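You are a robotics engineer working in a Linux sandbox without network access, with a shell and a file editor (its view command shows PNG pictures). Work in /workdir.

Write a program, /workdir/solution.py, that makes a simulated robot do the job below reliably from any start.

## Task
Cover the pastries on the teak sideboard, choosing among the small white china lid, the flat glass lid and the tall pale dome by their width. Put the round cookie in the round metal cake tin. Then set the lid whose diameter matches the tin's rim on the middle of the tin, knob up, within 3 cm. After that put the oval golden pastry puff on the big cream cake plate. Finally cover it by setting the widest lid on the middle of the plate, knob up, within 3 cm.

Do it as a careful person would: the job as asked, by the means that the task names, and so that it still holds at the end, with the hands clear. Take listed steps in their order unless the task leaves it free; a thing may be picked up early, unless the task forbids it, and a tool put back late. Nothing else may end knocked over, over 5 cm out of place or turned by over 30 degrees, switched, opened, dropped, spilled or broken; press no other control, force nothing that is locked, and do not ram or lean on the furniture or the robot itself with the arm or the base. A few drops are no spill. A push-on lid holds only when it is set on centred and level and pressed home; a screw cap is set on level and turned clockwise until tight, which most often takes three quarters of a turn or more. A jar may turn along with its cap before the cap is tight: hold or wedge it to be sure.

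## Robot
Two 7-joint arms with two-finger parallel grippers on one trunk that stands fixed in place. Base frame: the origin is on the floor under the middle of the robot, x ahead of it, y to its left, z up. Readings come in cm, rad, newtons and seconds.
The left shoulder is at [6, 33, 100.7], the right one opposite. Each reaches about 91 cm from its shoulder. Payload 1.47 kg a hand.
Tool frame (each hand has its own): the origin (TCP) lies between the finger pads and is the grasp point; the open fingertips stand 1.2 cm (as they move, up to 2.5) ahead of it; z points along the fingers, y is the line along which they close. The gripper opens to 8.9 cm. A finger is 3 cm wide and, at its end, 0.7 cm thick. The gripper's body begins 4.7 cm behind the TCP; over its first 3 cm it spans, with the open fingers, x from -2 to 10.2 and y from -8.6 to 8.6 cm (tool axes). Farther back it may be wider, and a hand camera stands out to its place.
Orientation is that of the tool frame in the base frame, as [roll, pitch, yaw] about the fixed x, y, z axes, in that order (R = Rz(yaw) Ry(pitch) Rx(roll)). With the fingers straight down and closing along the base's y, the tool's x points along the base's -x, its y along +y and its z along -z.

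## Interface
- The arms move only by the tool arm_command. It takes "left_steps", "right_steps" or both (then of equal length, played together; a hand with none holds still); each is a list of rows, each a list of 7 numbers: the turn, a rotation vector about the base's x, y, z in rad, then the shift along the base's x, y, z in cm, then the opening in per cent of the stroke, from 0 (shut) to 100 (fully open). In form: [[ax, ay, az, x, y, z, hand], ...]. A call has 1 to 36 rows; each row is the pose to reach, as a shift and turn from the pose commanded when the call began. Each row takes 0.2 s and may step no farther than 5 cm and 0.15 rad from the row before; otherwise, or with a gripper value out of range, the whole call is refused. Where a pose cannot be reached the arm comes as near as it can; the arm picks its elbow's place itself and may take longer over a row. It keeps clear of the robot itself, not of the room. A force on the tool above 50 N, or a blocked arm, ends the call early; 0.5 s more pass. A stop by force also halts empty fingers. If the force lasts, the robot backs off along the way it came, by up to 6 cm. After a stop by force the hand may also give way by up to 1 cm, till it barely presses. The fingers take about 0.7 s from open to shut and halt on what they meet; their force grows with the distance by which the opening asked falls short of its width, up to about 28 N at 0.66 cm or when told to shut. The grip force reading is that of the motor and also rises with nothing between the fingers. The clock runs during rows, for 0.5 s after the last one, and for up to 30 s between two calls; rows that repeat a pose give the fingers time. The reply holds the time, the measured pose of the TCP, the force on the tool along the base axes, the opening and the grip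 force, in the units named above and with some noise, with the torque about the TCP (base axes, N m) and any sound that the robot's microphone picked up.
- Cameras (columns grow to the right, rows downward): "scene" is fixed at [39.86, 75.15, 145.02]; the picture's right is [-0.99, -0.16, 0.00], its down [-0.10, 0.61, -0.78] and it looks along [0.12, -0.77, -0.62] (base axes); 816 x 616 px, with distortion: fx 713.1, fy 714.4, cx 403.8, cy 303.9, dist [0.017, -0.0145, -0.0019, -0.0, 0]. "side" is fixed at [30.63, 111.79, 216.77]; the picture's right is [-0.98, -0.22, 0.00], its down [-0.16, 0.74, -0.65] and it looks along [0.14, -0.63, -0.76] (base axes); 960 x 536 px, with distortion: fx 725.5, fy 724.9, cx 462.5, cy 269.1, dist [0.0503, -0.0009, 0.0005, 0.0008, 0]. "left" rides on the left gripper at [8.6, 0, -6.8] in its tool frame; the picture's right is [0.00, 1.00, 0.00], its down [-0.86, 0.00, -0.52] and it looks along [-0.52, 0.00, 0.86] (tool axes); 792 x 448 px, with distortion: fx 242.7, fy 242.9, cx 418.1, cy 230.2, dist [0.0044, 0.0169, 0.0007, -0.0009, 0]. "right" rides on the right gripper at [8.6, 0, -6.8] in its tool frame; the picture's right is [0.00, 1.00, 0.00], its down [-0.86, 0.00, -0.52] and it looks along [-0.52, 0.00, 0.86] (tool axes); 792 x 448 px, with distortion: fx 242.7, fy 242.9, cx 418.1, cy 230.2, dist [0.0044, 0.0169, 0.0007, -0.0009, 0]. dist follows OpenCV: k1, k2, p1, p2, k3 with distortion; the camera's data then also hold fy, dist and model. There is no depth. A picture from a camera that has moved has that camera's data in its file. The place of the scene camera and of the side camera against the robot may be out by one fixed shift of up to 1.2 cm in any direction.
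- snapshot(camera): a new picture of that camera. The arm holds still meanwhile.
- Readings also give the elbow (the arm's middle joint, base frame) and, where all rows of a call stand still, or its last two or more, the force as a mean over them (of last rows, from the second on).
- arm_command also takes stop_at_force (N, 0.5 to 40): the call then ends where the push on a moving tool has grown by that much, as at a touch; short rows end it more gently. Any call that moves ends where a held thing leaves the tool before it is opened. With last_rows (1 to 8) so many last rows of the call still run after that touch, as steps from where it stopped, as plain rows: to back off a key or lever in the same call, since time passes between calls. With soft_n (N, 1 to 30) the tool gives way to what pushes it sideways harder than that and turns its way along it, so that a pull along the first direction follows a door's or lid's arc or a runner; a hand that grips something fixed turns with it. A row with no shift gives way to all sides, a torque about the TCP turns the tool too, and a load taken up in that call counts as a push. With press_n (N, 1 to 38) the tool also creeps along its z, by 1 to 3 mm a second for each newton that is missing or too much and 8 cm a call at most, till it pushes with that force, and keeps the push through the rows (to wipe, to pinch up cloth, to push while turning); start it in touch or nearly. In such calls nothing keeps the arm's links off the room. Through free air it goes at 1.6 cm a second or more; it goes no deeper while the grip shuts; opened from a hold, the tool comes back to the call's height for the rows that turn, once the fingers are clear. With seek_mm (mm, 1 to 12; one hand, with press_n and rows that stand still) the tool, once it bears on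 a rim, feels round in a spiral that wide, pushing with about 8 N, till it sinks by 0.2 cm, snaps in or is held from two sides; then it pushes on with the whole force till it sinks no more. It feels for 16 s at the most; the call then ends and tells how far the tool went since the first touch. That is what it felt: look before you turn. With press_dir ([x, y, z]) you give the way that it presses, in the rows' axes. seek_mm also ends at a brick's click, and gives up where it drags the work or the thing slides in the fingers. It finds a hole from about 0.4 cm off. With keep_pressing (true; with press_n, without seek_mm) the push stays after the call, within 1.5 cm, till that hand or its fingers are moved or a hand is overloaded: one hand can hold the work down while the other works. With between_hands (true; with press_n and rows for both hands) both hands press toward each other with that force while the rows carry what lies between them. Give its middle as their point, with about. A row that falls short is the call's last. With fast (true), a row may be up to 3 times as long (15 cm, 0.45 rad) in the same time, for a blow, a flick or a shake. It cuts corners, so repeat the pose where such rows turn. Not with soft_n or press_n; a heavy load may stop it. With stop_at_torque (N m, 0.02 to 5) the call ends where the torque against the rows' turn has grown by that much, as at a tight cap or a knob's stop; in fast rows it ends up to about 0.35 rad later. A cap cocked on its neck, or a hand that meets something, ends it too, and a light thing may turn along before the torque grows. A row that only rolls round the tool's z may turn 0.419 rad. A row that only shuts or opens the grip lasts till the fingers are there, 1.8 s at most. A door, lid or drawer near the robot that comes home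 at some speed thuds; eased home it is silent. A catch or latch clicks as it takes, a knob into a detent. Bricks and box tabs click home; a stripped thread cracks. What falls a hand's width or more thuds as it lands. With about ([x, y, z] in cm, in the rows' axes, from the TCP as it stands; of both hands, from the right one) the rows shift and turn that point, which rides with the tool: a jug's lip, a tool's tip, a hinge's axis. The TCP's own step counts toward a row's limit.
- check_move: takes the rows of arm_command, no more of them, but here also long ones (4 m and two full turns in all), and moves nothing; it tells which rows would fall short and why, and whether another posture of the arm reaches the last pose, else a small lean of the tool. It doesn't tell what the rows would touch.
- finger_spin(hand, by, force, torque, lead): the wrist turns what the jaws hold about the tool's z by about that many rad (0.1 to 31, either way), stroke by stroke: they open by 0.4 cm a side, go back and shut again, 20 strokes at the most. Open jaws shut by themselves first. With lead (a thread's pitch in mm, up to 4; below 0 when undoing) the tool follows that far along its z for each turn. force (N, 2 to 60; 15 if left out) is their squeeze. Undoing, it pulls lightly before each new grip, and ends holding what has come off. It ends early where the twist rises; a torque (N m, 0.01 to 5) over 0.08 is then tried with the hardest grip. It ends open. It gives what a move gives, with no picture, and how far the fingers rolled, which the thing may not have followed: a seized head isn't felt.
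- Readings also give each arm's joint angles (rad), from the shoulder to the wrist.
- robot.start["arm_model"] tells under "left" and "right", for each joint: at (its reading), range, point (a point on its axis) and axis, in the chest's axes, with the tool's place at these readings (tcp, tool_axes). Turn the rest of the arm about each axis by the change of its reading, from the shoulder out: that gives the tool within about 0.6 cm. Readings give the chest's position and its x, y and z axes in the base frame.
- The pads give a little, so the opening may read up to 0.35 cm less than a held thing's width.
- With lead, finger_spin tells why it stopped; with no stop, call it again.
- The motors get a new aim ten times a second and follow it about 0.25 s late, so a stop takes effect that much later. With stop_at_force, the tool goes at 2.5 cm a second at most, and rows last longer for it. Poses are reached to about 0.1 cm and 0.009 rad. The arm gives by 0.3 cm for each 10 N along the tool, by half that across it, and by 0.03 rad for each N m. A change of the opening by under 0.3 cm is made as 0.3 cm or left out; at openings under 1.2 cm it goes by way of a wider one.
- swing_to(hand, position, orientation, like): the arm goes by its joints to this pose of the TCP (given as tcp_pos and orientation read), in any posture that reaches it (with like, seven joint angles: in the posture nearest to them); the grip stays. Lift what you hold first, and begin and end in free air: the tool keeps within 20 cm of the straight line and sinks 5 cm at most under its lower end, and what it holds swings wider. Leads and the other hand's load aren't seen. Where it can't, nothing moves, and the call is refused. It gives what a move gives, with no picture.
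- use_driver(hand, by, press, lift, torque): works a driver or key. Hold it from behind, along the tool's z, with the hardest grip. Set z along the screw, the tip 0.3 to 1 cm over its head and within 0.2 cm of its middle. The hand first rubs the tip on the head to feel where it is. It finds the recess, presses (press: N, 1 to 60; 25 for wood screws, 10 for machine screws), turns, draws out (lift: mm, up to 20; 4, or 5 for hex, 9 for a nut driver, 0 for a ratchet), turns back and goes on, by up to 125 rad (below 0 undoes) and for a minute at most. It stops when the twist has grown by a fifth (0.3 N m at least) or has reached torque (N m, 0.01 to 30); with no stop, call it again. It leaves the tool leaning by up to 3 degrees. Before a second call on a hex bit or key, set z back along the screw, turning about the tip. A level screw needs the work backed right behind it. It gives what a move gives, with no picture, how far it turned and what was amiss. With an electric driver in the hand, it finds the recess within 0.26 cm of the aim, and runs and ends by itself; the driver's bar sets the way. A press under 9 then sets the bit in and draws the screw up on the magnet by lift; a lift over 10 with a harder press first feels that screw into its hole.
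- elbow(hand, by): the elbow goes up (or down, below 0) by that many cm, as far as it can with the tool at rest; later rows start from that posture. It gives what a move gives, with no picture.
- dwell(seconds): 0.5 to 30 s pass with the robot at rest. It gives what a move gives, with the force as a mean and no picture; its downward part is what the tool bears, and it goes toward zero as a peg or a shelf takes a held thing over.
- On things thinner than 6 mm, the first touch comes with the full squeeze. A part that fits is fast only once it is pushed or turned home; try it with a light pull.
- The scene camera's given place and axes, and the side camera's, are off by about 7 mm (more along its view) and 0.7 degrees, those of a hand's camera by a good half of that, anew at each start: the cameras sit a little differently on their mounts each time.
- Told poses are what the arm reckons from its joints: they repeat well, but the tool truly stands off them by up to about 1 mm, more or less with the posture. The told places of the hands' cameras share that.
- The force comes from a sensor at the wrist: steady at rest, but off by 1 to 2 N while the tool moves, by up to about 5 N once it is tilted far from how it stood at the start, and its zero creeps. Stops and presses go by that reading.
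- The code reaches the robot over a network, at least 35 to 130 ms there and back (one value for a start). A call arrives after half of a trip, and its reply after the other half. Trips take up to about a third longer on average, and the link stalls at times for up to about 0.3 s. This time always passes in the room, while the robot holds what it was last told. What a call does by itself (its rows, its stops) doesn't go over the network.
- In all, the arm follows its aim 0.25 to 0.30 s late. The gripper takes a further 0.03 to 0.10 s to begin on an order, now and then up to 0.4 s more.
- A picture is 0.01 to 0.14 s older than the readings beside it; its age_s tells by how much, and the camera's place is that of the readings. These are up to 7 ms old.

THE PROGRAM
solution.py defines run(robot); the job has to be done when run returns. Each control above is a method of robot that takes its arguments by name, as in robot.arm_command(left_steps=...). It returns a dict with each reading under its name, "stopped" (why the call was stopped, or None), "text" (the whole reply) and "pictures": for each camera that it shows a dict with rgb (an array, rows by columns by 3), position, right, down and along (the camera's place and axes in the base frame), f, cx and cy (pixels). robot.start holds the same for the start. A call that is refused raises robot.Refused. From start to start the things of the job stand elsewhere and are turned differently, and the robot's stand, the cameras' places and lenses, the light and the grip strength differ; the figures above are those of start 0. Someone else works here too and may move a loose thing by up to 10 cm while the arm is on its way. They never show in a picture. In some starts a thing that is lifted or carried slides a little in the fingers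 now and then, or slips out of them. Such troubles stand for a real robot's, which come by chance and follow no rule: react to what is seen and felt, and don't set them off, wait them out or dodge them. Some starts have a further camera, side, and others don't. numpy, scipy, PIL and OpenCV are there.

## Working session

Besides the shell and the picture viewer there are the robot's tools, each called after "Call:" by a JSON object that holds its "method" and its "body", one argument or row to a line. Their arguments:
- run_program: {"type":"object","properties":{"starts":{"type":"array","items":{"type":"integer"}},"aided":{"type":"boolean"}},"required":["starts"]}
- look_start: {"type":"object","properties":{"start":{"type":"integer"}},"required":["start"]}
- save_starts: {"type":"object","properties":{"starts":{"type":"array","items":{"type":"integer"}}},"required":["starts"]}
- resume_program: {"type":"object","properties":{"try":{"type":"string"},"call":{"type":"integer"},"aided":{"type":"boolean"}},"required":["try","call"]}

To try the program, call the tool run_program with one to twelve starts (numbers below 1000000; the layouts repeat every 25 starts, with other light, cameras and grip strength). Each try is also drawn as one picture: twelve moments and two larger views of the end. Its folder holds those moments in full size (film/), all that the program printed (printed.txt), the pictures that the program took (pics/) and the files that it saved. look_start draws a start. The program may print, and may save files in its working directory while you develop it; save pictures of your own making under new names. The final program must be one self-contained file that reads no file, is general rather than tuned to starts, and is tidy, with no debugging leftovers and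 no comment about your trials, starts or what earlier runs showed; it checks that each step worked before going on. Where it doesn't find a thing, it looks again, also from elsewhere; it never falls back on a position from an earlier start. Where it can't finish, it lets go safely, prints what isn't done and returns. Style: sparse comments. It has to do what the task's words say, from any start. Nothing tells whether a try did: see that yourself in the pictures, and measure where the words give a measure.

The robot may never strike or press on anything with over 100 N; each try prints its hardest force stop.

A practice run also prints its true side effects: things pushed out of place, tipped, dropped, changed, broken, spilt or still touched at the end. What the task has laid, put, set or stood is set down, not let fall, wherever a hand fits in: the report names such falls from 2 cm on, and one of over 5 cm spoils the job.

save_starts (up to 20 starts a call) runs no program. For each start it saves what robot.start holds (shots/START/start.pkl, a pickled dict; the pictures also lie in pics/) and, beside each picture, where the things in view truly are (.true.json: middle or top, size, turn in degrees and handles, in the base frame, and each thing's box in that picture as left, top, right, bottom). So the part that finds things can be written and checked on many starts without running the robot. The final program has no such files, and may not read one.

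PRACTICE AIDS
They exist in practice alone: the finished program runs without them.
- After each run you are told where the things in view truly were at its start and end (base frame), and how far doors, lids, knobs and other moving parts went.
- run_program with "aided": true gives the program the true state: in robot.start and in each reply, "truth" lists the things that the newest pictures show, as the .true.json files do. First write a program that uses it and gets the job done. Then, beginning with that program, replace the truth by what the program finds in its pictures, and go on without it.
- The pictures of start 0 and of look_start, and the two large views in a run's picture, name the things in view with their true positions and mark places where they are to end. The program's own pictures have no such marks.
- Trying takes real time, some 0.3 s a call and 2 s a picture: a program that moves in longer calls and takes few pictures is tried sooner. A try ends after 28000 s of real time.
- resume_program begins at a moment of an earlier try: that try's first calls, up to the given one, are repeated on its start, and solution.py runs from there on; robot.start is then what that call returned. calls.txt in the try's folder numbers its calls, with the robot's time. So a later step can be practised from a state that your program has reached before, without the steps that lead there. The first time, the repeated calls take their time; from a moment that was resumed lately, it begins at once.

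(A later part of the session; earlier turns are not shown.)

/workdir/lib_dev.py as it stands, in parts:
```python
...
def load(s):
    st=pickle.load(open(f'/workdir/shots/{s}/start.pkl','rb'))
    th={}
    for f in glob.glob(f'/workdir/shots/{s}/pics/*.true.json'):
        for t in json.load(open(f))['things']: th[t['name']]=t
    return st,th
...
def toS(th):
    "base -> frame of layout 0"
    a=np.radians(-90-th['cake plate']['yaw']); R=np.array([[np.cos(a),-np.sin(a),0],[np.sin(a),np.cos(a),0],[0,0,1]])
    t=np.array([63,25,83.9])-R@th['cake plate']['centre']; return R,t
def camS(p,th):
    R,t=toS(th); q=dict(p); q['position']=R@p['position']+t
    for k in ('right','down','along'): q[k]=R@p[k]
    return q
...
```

View /workdir/v/a.jpg

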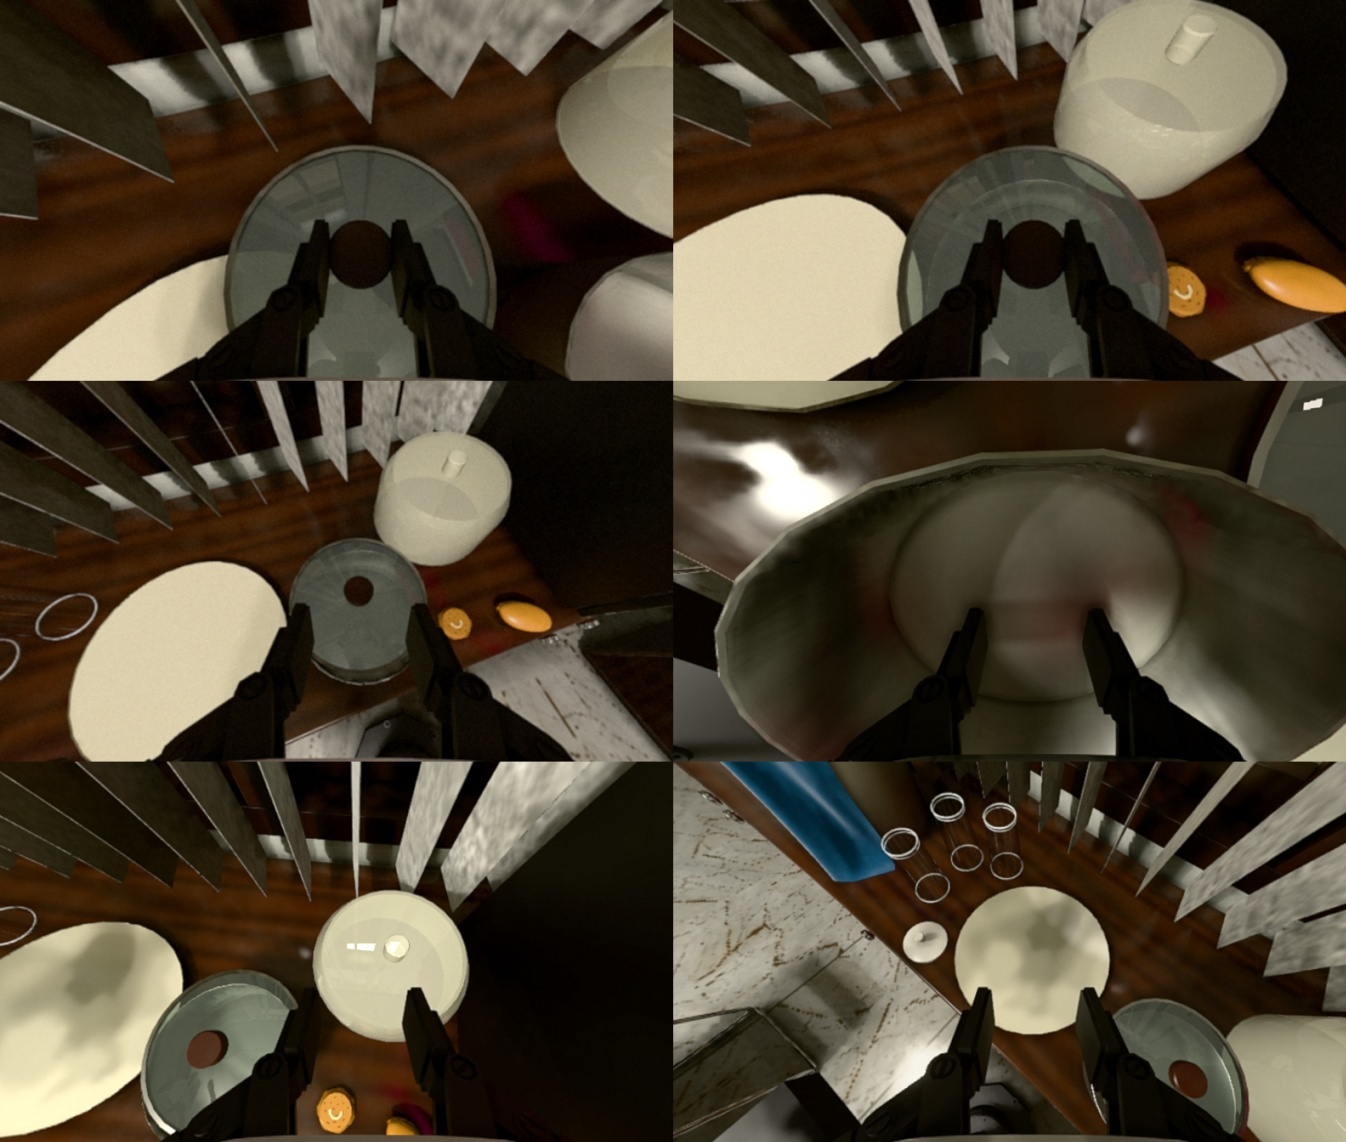

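```bash
cd /workdir; ls -la; ls parts runs shots; cat parts/kin0.py; cat parts/mot0.py; cat parts/body0.py; cat lib_dev.py
```

```text
total 56
drwxr-xr-x  8 agent agent 4096 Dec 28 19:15 .
drwxr-xr-x 22 root  root  4096 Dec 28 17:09 ..
-rw-r--r--  1 agent agent  981 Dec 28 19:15 carve.py
-rw-r--r--  1 agent agent 1050 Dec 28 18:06 chk.py
-rw-r--r--  1 agent agent 1713 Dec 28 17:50 lib_dev.py
-rw-r--r--  1 agent agent  872 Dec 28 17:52 ov.py
drwxr-xr-x  2 agent agent 4096 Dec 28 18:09 parts
drwxr-xr-x  2 agent agent 4096 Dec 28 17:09 pics
drwxr-xr-x  7 agent agent 4096 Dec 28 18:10 runs
drwxr-xr-x 32 agent agent 4096 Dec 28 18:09 shots
-rw-r--r--  1 agent agent 7781 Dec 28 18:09 solution.py
drwxr-xr-x  3 agent agent 4096 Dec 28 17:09 start0
drwxr-xr-x  2 agent agent 4096 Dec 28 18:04 v
parts:
body0.py
ex1.py
ex2.py
kin0.py
mot0.py

runs:
003_start0
004_start0
006_start0
006_start25
006_start50

shots:
0
1
10
11
12
13
14
15
16
17
18
19
2
20
21
22
23
24
25
3
35
4
44
5
50
6
60
7
8
9
import numpy as np, cv2
from scipy.spatial.transform import Rotation as Rot
np.set_printoptions(precision=2,suppress=True,linewidth=160)
def tool(az,tilt):
    ca,sa,ct,st=np.cos(az),np.sin(az),np.cos(tilt),np.sin(tilt)
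    return np.array([[ct*ca,sa,st*ca],[ct*sa,-ca,st*sa],[st,0,-ct]])
class Kin:
    def __init__(s,start,side):
        m=start['arm_model'][side]; C=np.array(start['chest axes']).T; o=np.array(start['chest position'])
        s.q0=np.array(m['at']); s.lim=np.array(m['range']); s.pt=np.array(m['point'])@C.T+o; ax=np.array(m['axis'])@C.T
        s.ax=ax/np.linalg.norm(ax,axis=1)[:,None]; s.tcp=C@m['tcp']+o; s.R0=Rot.from_matrix(C@np.array(m['tool_axes']).T).as_matrix()
        s.K=np.array([np.cross(np.eye(3),a) for a in s.ax]); s.K2=s.K@s.K
    def fk(s,q):
        q=np.atleast_2d(q); n=len(q); R=np.tile(np.eye(3),(n,1,1)); t=np.zeros((n,3)); P=[];A=[]
        for j in range(7):
            p=R@s.pt[j]+t; P.append(p); A.append(R@s.ax[j]); d=(q[:,j]-s.q0[j])[:,None,None]
            R=R@(np.eye(3)+np.sin(d)*s.K[j]+(1-np.cos(d))*s.K2[j]); t=p-R@s.pt[j]
        return R@s.tcp+t,R@s.R0,np.stack(P,1),np.stack(A,1)
    def ik(s,p,R,q,it=60):
        q=np.array(np.atleast_2d(q),float)
        for _ in range(it):
            x,Rx,P,A=s.fk(q)
            e=np.c_[p-x,25*Rot.from_matrix(R@Rx.transpose(0,2,1)).as_rotvec()]
            J=np.concatenate([np.cross(A,x[:,None]-P),25*A],2)
            dq=(J@np.linalg.solve(J.transpose(0,2,1)@J+1.0*np.eye(6),e[:,:,None]))[:,:,0]
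            q=np.clip(q+dq*np.minimum(1,.3/(np.abs(dq).max(1,keepdims=True)+1e-9)),s.lim[:,0]+.03,s.lim[:,1]-.03)
        return q,np.linalg.norm(e,axis=1)
import pickle
class Bot:
    def __init__(s,robot):
        s.r=robot; s.last=robot.start; s.open={h:min(100,robot.start[h+'_finger_gap']/8.88*100) for h in ('left','right')}; s.kin={h:Kin(robot.start,h) for h in s.open}
        s.cmd={h:s.pose(h) for h in s.open}
        s.truth={t['name']:t for t in robot.start.get('truth',[])}
    def pose(s,h): return np.array(s.last[h+'_tcp_pos']),Rot.from_euler('xyz',s.last[h+'_orientation']).as_matrix()
    def note(s,r,h,tag=''):
        s.last=r
        for t in r.get('truth',[]) or []: s.truth[t['name']]=t
        p,R=s.pose(h)
        print(f"{tag} t={r['time']:.1f} {h} p={p} az={np.degrees(np.arctan2(R[1,0],R[0,0])):.1f} tilt={np.degrees(np.arcsin(R[2,0])):.1f} F={r[h+'_force']} T={r[h+'_ft_torque']} gap={r[h+'_finger_gap']} grip={r[h+'_finger_force']} q={r[h+'_joint angles']} el={r[h+'_elbow']} stop={r['stopped']}")
    def move(s,h,way,step=3.5,turn=.12,tag='',hold=0,**kw):
        p0,R0=s.cmd[h]; pts=[]; p,R=p0,R0
        for q,Q in way:
            q=np.array(q,float); w=Rot.from_matrix(Q@R.T).as_rotvec(); n=int(max(1,np.ceil(np.linalg.norm(q-p)/step),np.ceil(np.linalg.norm(w)/turn)))
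            pts+=[(p+(q-p)*i/n,Rot.from_rotvec(w*i/n).as_matrix()@R) for i in range(1,n+1)]; p,R=q,Q
        pts+=[pts[-1]]*hold
        while pts:
            p0,R0=s.cmd[h]; rows=[]
            while pts and len(rows)<36:
                w=Rot.from_matrix(pts[0][1]@R0.T).as_rotvec()
                if np.linalg.norm(w)>2.9: break
                e=pts.pop(0); rows.append([*map(float,w),*map(float,e[0]-p0),float(s.open[h])])
            r=s.r.arm_command(**{h+'_steps':rows},**kw); s.note(r,h,tag)
            s.cmd[h]=e if not r['stopped'] and np.linalg.norm(e[0]-s.pose(h)[0])<.5 else s.pose(h)
            if r['stopped']: break
        return r
    def grip(s,h,gap,n=1,tag='grip'):
        s.open[h]=float(np.clip(gap/8.88*100,0,100)); r=s.r.arm_command(**{h+'_steps':[[0,0,0,0,0,0,s.open[h]]]*n}); s.note(r,h,tag); return r
    def snap(s,cam):
        r=s.r.snapshot(camera=cam)
        for t in r.get('truth',[]) or []: s.truth[t['name']]=t
        return r['pictures'][cam]
    def tr(s,*names):
        for n in names:
            t=s.truth.get(n); print('   truth',n,t and (t['centre'],t.get('yaw'),t.get('tilt'),t.get('foot_top_z')))
rad=np.radians
def balls(k,q,gap):
    x,R,P,A=k.fk(q)
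    g=gap/2; a=np.arcsin((g-.89)/5.5); zf=-9.1+5.5*np.cos(a)
    T=[(8.9,0,-7.3,2.0),(6,0,-9.3,1),(0,0,-13.5,4.2),(0,2,-10.5,3.7),(0,-2,-10.5,3.7),(0,3,-7.8,2.6),(0,-3,-7.8,2.6),(0,0,-7.5,2.4),(0,0,-18,4.1),(0,0,-22,4.1),(0,0,-26,4.3)]
    T+=[(-4.8,y,z,1.9) for y in (-1.2,1.2) for z in (-8.7,-11.3)]
    T+=[(0,s*(g+2.5),zf,1.7) for s in (-1,1)]+[(0,s*(g/2+3),(zf-9)/2,1.6) for s in (-1,1)]
    T=np.array(T); C=[x[:,None]+np.einsum('nij,kj->nki',R,T[:,:3])]; r=list(T[:,3])
    def add(p,rad): C.append(p[:,None]); r.append(rad)
    for f in np.linspace(0,1,6): add(P[:,0]+f*(P[:,2]-P[:,0]),6)
    for d in (-6,0,6): add(P[:,3]+d*A[:,3],6)
    for f in np.linspace(0,1,7): add(P[:,4]+f*27*A[:,4]*np.sign(((P[:,3]-P[:,4])*A[:,4]).sum(1,keepdims=True)),4.6)
    for d in (-7,-3.5,3.5,7): add(P[:,5]+d*A[:,5],4.6)
    return np.concatenate(C,1),np.array(r)
import pickle, json, glob, numpy as np, cv2
def load(s):
    st=pickle.load(open(f'/workdir/shots/{s}/start.pkl','rb'))
    th={}
    for f in glob.glob(f'/workdir/shots/{s}/pics/*.true.json'):
        for t in json.load(open(f))['things']: th[t['name']]=t
    return st,th
np.set_printoptions(precision=2,suppress=True,linewidth=160)
def Kd(p): return np.array([[p['f'],0,p['cx']],[0,p.get('fy',p['f']),p['cy']],[0,0,1.]]),np.array(p.get('dist',[0]*5),float)
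def Rc(p): return np.array([p['right'],p['down'],p['along']],float)
def proj(p,X):
    X=np.atleast_2d(X).astype(float); K,d=Kd(p)
    return cv2.projectPoints((X-p['position'])@Rc(p).T,np.zeros(3),np.zeros(3),K,d)[0][:,0]
def rays(p,uv):
    K,d=Kd(p); n=cv2.undistortPoints(np.atleast_2d(uv).astype(float)[:,None],K,d)[:,0]
    r=np.c_[n,np.ones(len(n))]@Rc(p); return r/np.linalg.norm(r,axis=1)[:,None]
def onz(p,uv,z):
    r=rays(p,uv); o=np.array(p['position']); return o+r*((z-o[2])/r[:,2])[:,None]
def toS(th):
    "base -> frame of layout 0"
    a=np.radians(-90-th['cake plate']['yaw']); R=np.array([[np.cos(a),-np.sin(a),0],[np.sin(a),np.cos(a),0],[0,0,1]])
    t=np.array([63,25,83.9])-R@th['cake plate']['centre']; return R,t
def camS(p,th):
    R,t=toS(th); q=dict(p); q['position']=R@p['position']+t
    for k in ('right','down','along'): q[k]=R@p[k]
    return q
def tri(obs):
    A=np.zeros((3,3));b=np.zeros(3)
    for p,uv in obs:
        r=rays(p,uv)[0]; M=np.eye(3)-np.outer(r,r); A+=M; b+=M@p['position']
    return np.linalg.solve(A,b)
def loadpic(f):
    p=json.load(open(f.replace('.png','.json')))
    for k in ('position','right','down','along'): p[k]=np.array(p[k],float)
    p['rgb']=cv2.imread(f)[:,:,::-1].copy(); return p
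```

```bash
cd /workdir; cat parts/ex2.py; cat ov.py; ls runs/006_start0 runs/006_start0/pics
```

```text
def tip(g): return 1.2-4.2+np.sqrt(5.5**2-(g/2-.89)**2)
def run(robot):
    b=Bot(robot); f=robot.start['pictures']['scene']['f']; V=0 if abs(f-713.1)<.05 else (1 if abs(robot.start['left_tcp_pos'][2]-111.91)<.1 else 2)
    print('variant',V)
    T=lambda n:np.array(b.truth[n]['centre']); up=lambda z:np.array([0,0,z]); U=lambda a:np.array([np.cos(a),np.sin(a),0])
    C,N,L,P,D,F=[T(n) for n in('cashew cookie','round cake tin','glass pot lid','cake plate','cake dome','curry puff')]
    h='right'; R=tool(rad(60),0)
    b.move(h,[([34,-12,114],tool(rad(120),0)),([46,-10,108],R),([C[0],C[1],97],R)],tag='hover'); b.grip(h,6.2); b.snap(h)
    g=np.array([C[0],C[1],83.25+tip(4.8)])
    b.move(h,[(g+up(1.5),R)]); b.move(h,[(g,R)],stop_at_force=4,tag='at')
    for w in ([5,4.7,4.4,4.1,0] if V==0 else [4.5]): b.grip(h,w,2)
    b.move(h,[(g+up(9),R)],tag='lifted',hold=3); b.snap(h); b.tr('cashew cookie')
    b.move(h,[([N[0],N[1],g[2]+9],R),([N[0],N[1],g[2]+2],R)],hold=3)
    b.move(h,[([N[0],N[1],g[2]-.3],R)],stop_at_force=2,tag='down',step=.25); b.grip(h,5.8); b.snap(h); b.tr('cashew cookie','round cake tin')
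    b.move(h,[([N[0],N[1],98],R),([36,-20,108],R)],tag='away')
    h='left'
    b.move(h,[([40,14,118],tool(rad(258),0)),([45,14,116],tool(rad(-20),0)),([52,12,112],tool(rad(-20),rad(31)))],tag='survey')
    a=rad(-20); R=tool(a,rad(52)); u=U(a); o=up(88.0)-1.0*u; g=L*[1,1,0]+o
    b.grip(h,5.2); b.move(h,[(g-10*u+up(12),R),(g-1*u+up(2),R)]); b.move(h,[(g,R)],stop_at_force=4); b.grip(h,0,2)
    b.move(h,[(g+[-.8,2,2.1],R),(g+[-1.7,6.5,2.2],R),(g+[-6,12.5,2.3],R)],step=1.5,stop_at_force=5,tag='slide',hold=3); b.snap(h); b.tr('glass pot lid','cake plate','round cake tin')
    n=N*[1,1,0]+o+[[0,0,0],[0,.8,0],[1.5,0,0]][V]
    b.move(h,[(g+[-7,13,8.5],R),(n+up(8.5),R)],step=2,hold=3,tag='over'); b.snap(h); b.tr('glass pot lid')
    b.move(h,[(n+up(4),R)],stop_at_force=3,step=.3,tag='down'); b.snap('scene'); b.tr('glass pot lid','round cake tin')
    b.grip(h,5.5,3); p=b.cmd[h][0]; b.move(h,[(p+up(4)-2*u,R),(p+up(12)-6*u,R)]); b.snap(h); b.snap('scene'); b.tr('glass pot lid','round cake tin')
    if V<2: R=tool(rad(52),0)@Rot.from_rotvec([rad(-10),0,0]).as_matrix(); w0=3.8; g=F*[1,1,0]+up(83.75)-R[:,2]*tip(3.8)+R[:,2]*[1,1,0]*.5
    else: R=tool(rad(-38),rad(25)); w0=6.8; g=F*[1,1,0]+up(83.2+tip(6.8)*.906+.63)-R[:,2]*[1,1,0]*.8
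    print(R[:,2],g)
    b.grip(h,w0+1.6); b.move(h,[([50,-2,104],R),(g+[0,4,9],R)],tag='hover'); b.snap(h); b.move(h,[(g+up(2),R)]); b.move(h,[(g,R)],stop_at_force=4,tag='at')
    for w in [[4.1,3.8,3.5,3.2,0],[3.95,3.6],[6.95,6.6]][V]: b.grip(h,w,3)
    b.move(h,[(g+[0,3,4],R),(g+[0,6,13],R)],tag='lifted',hold=3); b.snap(h); b.tr('curry puff')
    n=g+(P-F)*[1,1,0]+up(1.1)
    b.move(h,[(n+up(12),R),(n+up(1.5),R)],hold=3); b.move(h,[(n-up(.6),R)],stop_at_force=2,tag='down',step=.25); b.grip(h,w0+1.5); b.move(h,[(n+up(12),R),([35,35,110],R)]); b.snap('scene'); b.tr('curry puff')
    h='right'; a=rad(5); R=tool(a,rad(48)); u=U(a); o=up(96.4)-.8*u; g=D*[1,1,0]+o
    b.grip(h,5); b.move(h,[([45,-10,112],tool(a,rad(30))),(g-8*u+[0,4,9],R)],tag='hover'); b.snap(h); b.move(h,[(g+up(3),R)]); b.snap(h); b.move(h,[(g,R)],stop_at_force=4,tag='at'); b.grip(h,0,2)
    b.move(h,[(g+[-.3,.3,1],R),(g+[-1.6,1.6,2],R),(g+[-2,2,6],R)],step=1,hold=3,tag='lifted',stop_at_force=12); b.snap(h); b.tr('cake dome')
    a2=rad(40); R2=tool(a2,rad(48)); n=P*[1,1,0]+up(96.4+1.1)-.8*U(a2)
    b.move(h,[(g+[-3,4,12],R),(n+up(10.9),R2)],step=2,hold=3,tag='over'); b.snap(h); b.snap('scene'); b.tr('cake dome')
    b.move(h,[(n+up(2),R2)],hold=3); b.move(h,[(n-up(1),R2)],stop_at_force=3,step=.3,tag='down'); b.grip(h,5,3); p=b.cmd[h][0]
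    b.move(h,[(p+up(4)-2*U(a2),R2),(p+up(12)-12*U(a2),R2)]); b.snap(h); b.snap('scene'); b.tr('cake dome','curry puff')
from lib_dev import *
def line(im,p,P,c,sc=1):
    P=np.array(P,float); Q=np.concatenate([np.linspace(a,b,20) for a,b in zip(P[:-1],P[1:])])
    ok=((Q-p['position'])@p['along']>0.35*np.linalg.norm(Q-p['position'],axis=1)); uv=(proj(p,Q)+.5)*sc-.5
    for i in range(len(Q)-1):
        if ok[i] and ok[i+1]: cv2.line(im,tuple((uv[i]*16).astype(int)),tuple((uv[i+1]*16).astype(int)),c,1,cv2.LINE_AA,4)
def box(im,p,lo,hi,c,sc=1,T=lambda x:x):
    for ax in range(3):
        for i in (0,1):
            for j in (0,1):
                a=np.array(lo,float);b=a.copy();b[ax]=hi[ax]
                for k,s in zip([(ax+1)%3,(ax+2)%3],(i,j)):
                    a[k]=b[k]=hi[k] if s else lo[k]
                line(im,p,[T(a),T(b)],c,sc)
def circ(im,p,c,r,col,sc=1):
    a=np.linspace(0,2*np.pi,40); line(im,p,np.c_[c[0]+r*np.cos(a),c[1]+r*np.sin(a),np.full(40,c[2])],col,sc)
runs/006_start0:
calls.txt
film
film.png
pics
printed.txt
solution.py

runs/006_start0/pics:
000_left.json
000_left.png
000_right.json
000_right.png
000_scene.json
000_scene.png
000_side.json
000_side.png
004_right.json
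004_right.png
015_right.json
015_right.png
020_right.json
020_right.png
032_left.json
032_left.png
034_left.json
034_left.png
037_scene.json
037_scene.png
040_left.json
040_left.png
041_scene.json
041_scene.png
044_left.json
044_left.png
055_left.json
055_left.png
062_scene.json
062_scene.png
066_right.json
066_right.png
068_right.json
068_right.png
073_right.json
073_right.png
076_right.json
076_right.png
077_scene.json
077_scene.png
083_right.json
083_right.png
084_scene.json
084_scene.png
```

View /workdir/start0/pics/000_scene.png

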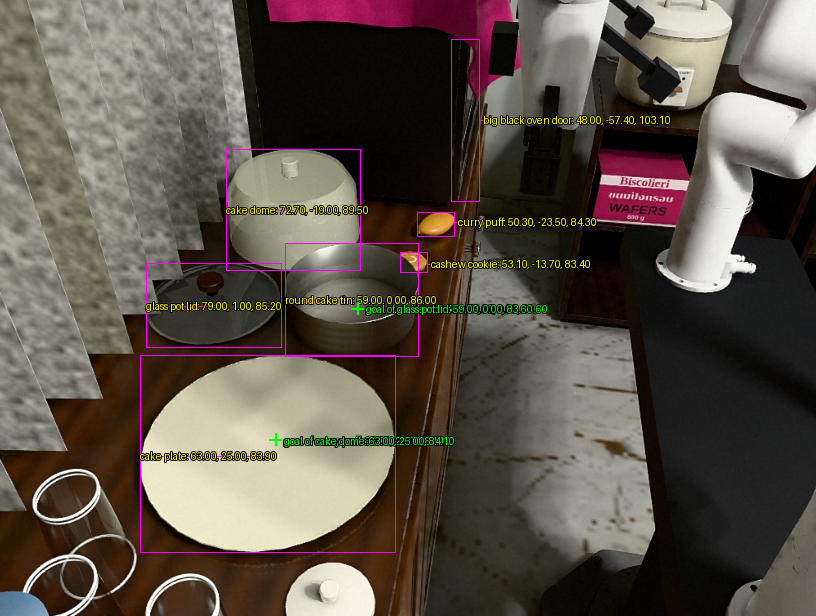

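```bash
cd /workdir; ls runs/004_start0/pics runs/006_start25/pics | grep png | tr '\n' ' '; cat > /tmp/m.py <<'E'
import sys,cv2,numpy as np
out=sys.argv[1]; cols=int(sys.argv[2]); sc=float(sys.argv[3]); fs=sys.argv[4:]
ims=[cv2.imread(f) for f in fs]; 
ims=[cv2.resize(i,None,fx=sc,fy=sc,interpolation=cv2.INTER_AREA) for i in ims]
H=max(i.shape[0] for i in ims); W=max(i.shape[1] for i in ims)
rows=(len(ims)+cols-1)//cols; o=np.zeros((rows*H,cols*W,3),np.uint8)
for k,(i,f) in enumerate(zip(ims,fs)):
    cv2.putText(i,'/'.join(f.split('/')[-3::2]),(3,12),0,.4,(0,255,0),1); o[k//cols*H:k//cols*H+i.shape[0],k%cols*W:k%cols*W+i.shape[1]]=i
cv2.imwrite(out,o)
E
cp /tmp/m.py mont.py; python3 mont.py v/m.png 2 1 runs/006_start0/pics/{000_left,000_right,004_right,032_left,055_left,066_right}.png
python3 - <<'E'
from lib_dev import *
for s in range(25):
    st,th=load(s); R,t=toS(th)
    p=st['pictures']['scene']; q=st['pictures']['side']
    print(s,'off',(-R.T@t)[:2].round(1),'scene',camS(p,th)['position'].round(0),p['rgb'].shape[:2],round(p['f']),'side',camS(q,th)['position'].round(0),'cook',(R@th['cashew cookie']['centre']+t)[:2].round(1),'puff',(R@th['curry puff']['centre']+t)[:2].round(1),round(th['curry puff']['yaw']))
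E
```

```text
000_left.png 000_right.png 000_scene.png 000_side.png 004_left.png 005_scene.png 008_left.png 009_scene.png 011_left.png 012_scene.png 013_side.png 015_left.png 016_scene.png 018_left.png 020_scene.png 022_scene.png 024_scene.png 026_scene.png 028_scene.png 000_left.png 000_right.png 000_scene.png 000_side.png 004_right.png 010_right.png 015_right.png 026_left.png 028_left.png 031_scene.png 034_left.png 035_scene.png 038_left.png 045_left.png 052_scene.png 056_right.png 058_right.png 063_right.png 066_right.png 067_scene.png 073_right.png 074_scene.png 0 off [0. 0.] scene [ 40.  75. 145.] (616, 816) 713 side [ 31. 112. 217.] cook [ 53.1 -13.7] puff [ 50.3 -23.5] -128
1 off [-5. -5.] scene [ 65.  68. 156.] (616, 816) 692 side [ 70. 124. 205.] cook [ 56.4 -17. ] puff [ 49.8 -20.1] -87
2 off [5. 0.] scene [ 54.  74. 149.] (616, 816) 707 side [ 51. 131. 199.] cook [ 54.6 -13.8] puff [ 52.9 -24.6] -164
3 off [0. 5.] scene [ 69.  66. 160.] (616, 816) 722 side [ 35. 110. 220.] cook [ 51.7 -13.1] puff [ 49.7 -24.7] 43
4 off [0. 0.] scene [ 68. 101. 171.] (616, 816) 826 side [ -6.  84. 162.] cook [ 55.5 -15. ] puff [ 56.5 -23.3] 142
5 off [0. 5.] scene [ 74.  55. 168.] (616, 816) 672 side [ 12.  92. 227.] cook [ 54. -15.] puff [ 57.2 -22.9] -140
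6 off [0. 0.] scene [ 39.  85. 187.] (616, 816) 826 side [ 30. -46. 162.] cook [ 56.2 -14.8] puff [ 50.6 -24. ] 135
7 off [0. 0.] scene [ 71.  67. 159.] (616, 816) 714 side [ 37. 122. 209.] cook [ 50.2 -16.3] puff [ 52.1 -23.3] 6
8 off [0. 0.] scene [ 74.  78. 195.] (616, 816) 826 side [ 15. -57. 195.] cook [ 52.3 -13.9] puff [ 50.2 -25.4] 26
9 off [-5. -5.] scene [ 48. 110. 161.] (616, 816) 826 side [ 42. 188. 205.] cook [ 49.  -17.6] puff [ 57.7 -17.8] 109
10 off [3.6 3.6] scene [ 73.  55. 168.] (616, 816) 822 side [ 11.  93. 227.] cook [ 51.  -15.7] puff [ 51.4 -24.8] 108
11 off [5. 5.] scene [ 74.  55. 167.] (616, 816) 682 side [ 24.  70. 195.] cook [ 57.9 -14.1] puff [ 54.6 -23.7] -156
12 off [ 0. -5.] scene [ 39.  55. 166.] (616, 816) 665 side [ 59. 119. 212.] cook [ 55.9 -17. ] puff [ 49.3 -20.7] -80
13 off [-5. -5.] scene [ 45.  77. 142.] (616, 816) 708 side [ 32. 141. 178.] cook [ 55.6 -15.6] puff [ 51.6 -24.3] 108
14 off [0. 0.] scene [ 40.  54. 170.] (616, 816) 689 side [ 66. 119. 214.] cook [ 49.6 -13.6] puff [ 51.8 -23.2] 73
15 off [5. 0.] scene [ 50.  76. 145.] (616, 816) 704 side [ 43. 140. 184.] cook [ 56.5 -14.7] puff [ 50.5 -21.9] 7
16 off [0. 0.] scene [ 68.  80. 192.] (616, 816) 826 side [ 35. -43. 166.] cook [ 57.5 -13.8] puff [ 51.  -23.3] 69
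17 off [0. 0.] scene [ 75.  72. 200.] (616, 816) 826 side [  0. -69. 233.] cook [ 50.6 -12.4] puff [ 49.7 -23.5] 24
18 off [0. 0.] scene [ 69.  67. 157.] (616, 816) 659 side [ 33. 122. 207.] cook [ 52.7 -13.4] puff [ 56.6 -23.6] -118
19 off [10.  0.] scene [ 79.  56. 167.] (616, 816) 682 side [ 10. 126. 197.] cook [ 55.7 -14.2] puff [ 54. -25.] -90
20 off [-5. -5.] scene [ 71.  52. 169.] (616, 816) 741 side [ 43. 112. 217.] cook [ 56.8 -13.4] puff [ 51.9 -23.5] -136
21 off [-5. -5.] scene [ 30.  71. 142.] (616, 816) 717 side [ 57. 130. 198.] cook [ 57.6 -15.1] puff [ 56.7 -25.4] 166
22 off [0. 0.] scene [ 63.  71. 155.] (616, 816) 711 side [ 70. 135. 194.] cook [ 50.1 -14.8] puff [ 57.9 -25. ] -101
23 off [0. 5.] scene [ 80.  80. 193.] (616, 816) 826 side [ 12.  90. 175.] cook [ 49.4 -16.3] puff [ 58.4 -23.5] 75
24 off [0. 0.] scene [ 76.  82. 190.] (616, 816) 826 side [ 28. -42. 164.] cook [ 56.3 -13.7] puff [ 53.6 -22.4] -38
```

View /workdir/v/m.png

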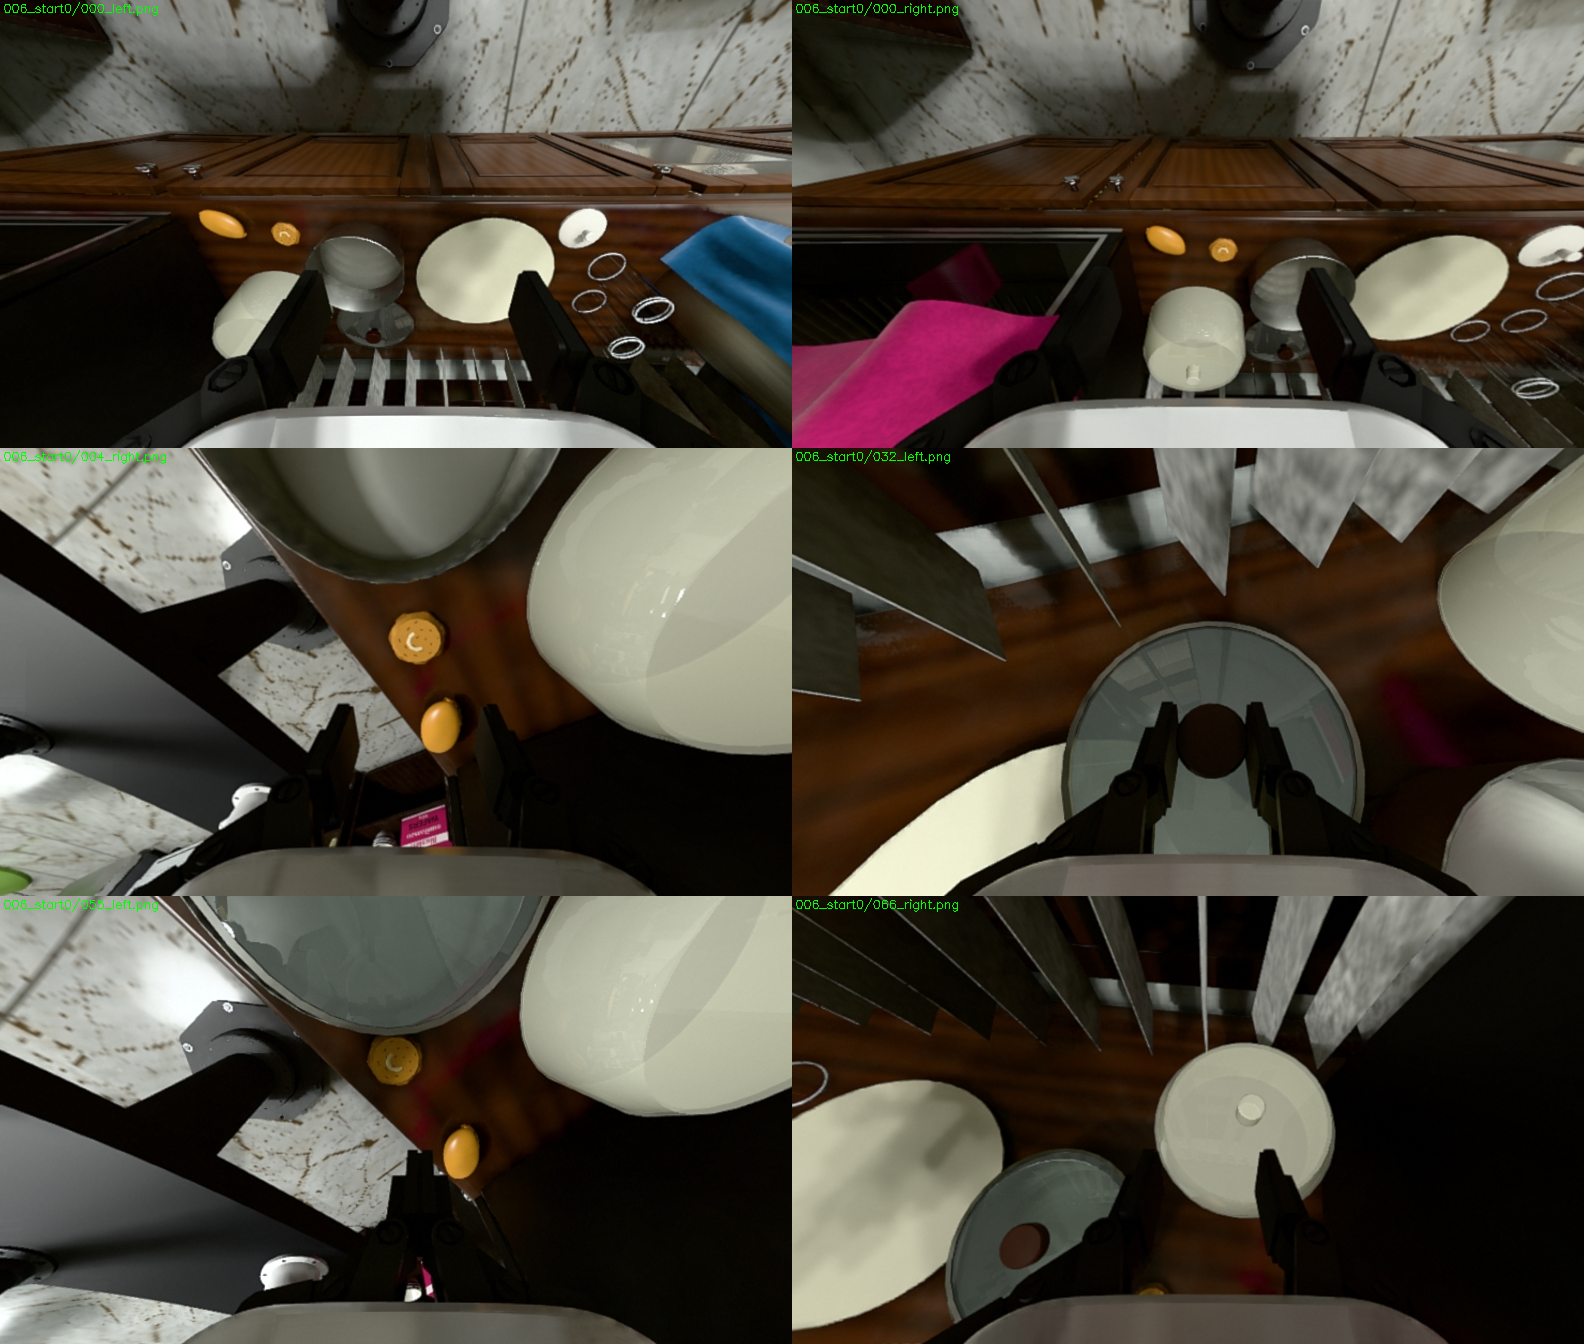

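```bash
cd /workdir; python3 mont.py v/m.png 2 1 runs/004_start0/pics/{004_left,008_left,011_left,015_left}.png; python3 mont.py v/m2.png 5 .45 $(for s in $(seq 0 24); do ls shots/$s/pics/*scene.png; done)
```

```text
(no output)
```

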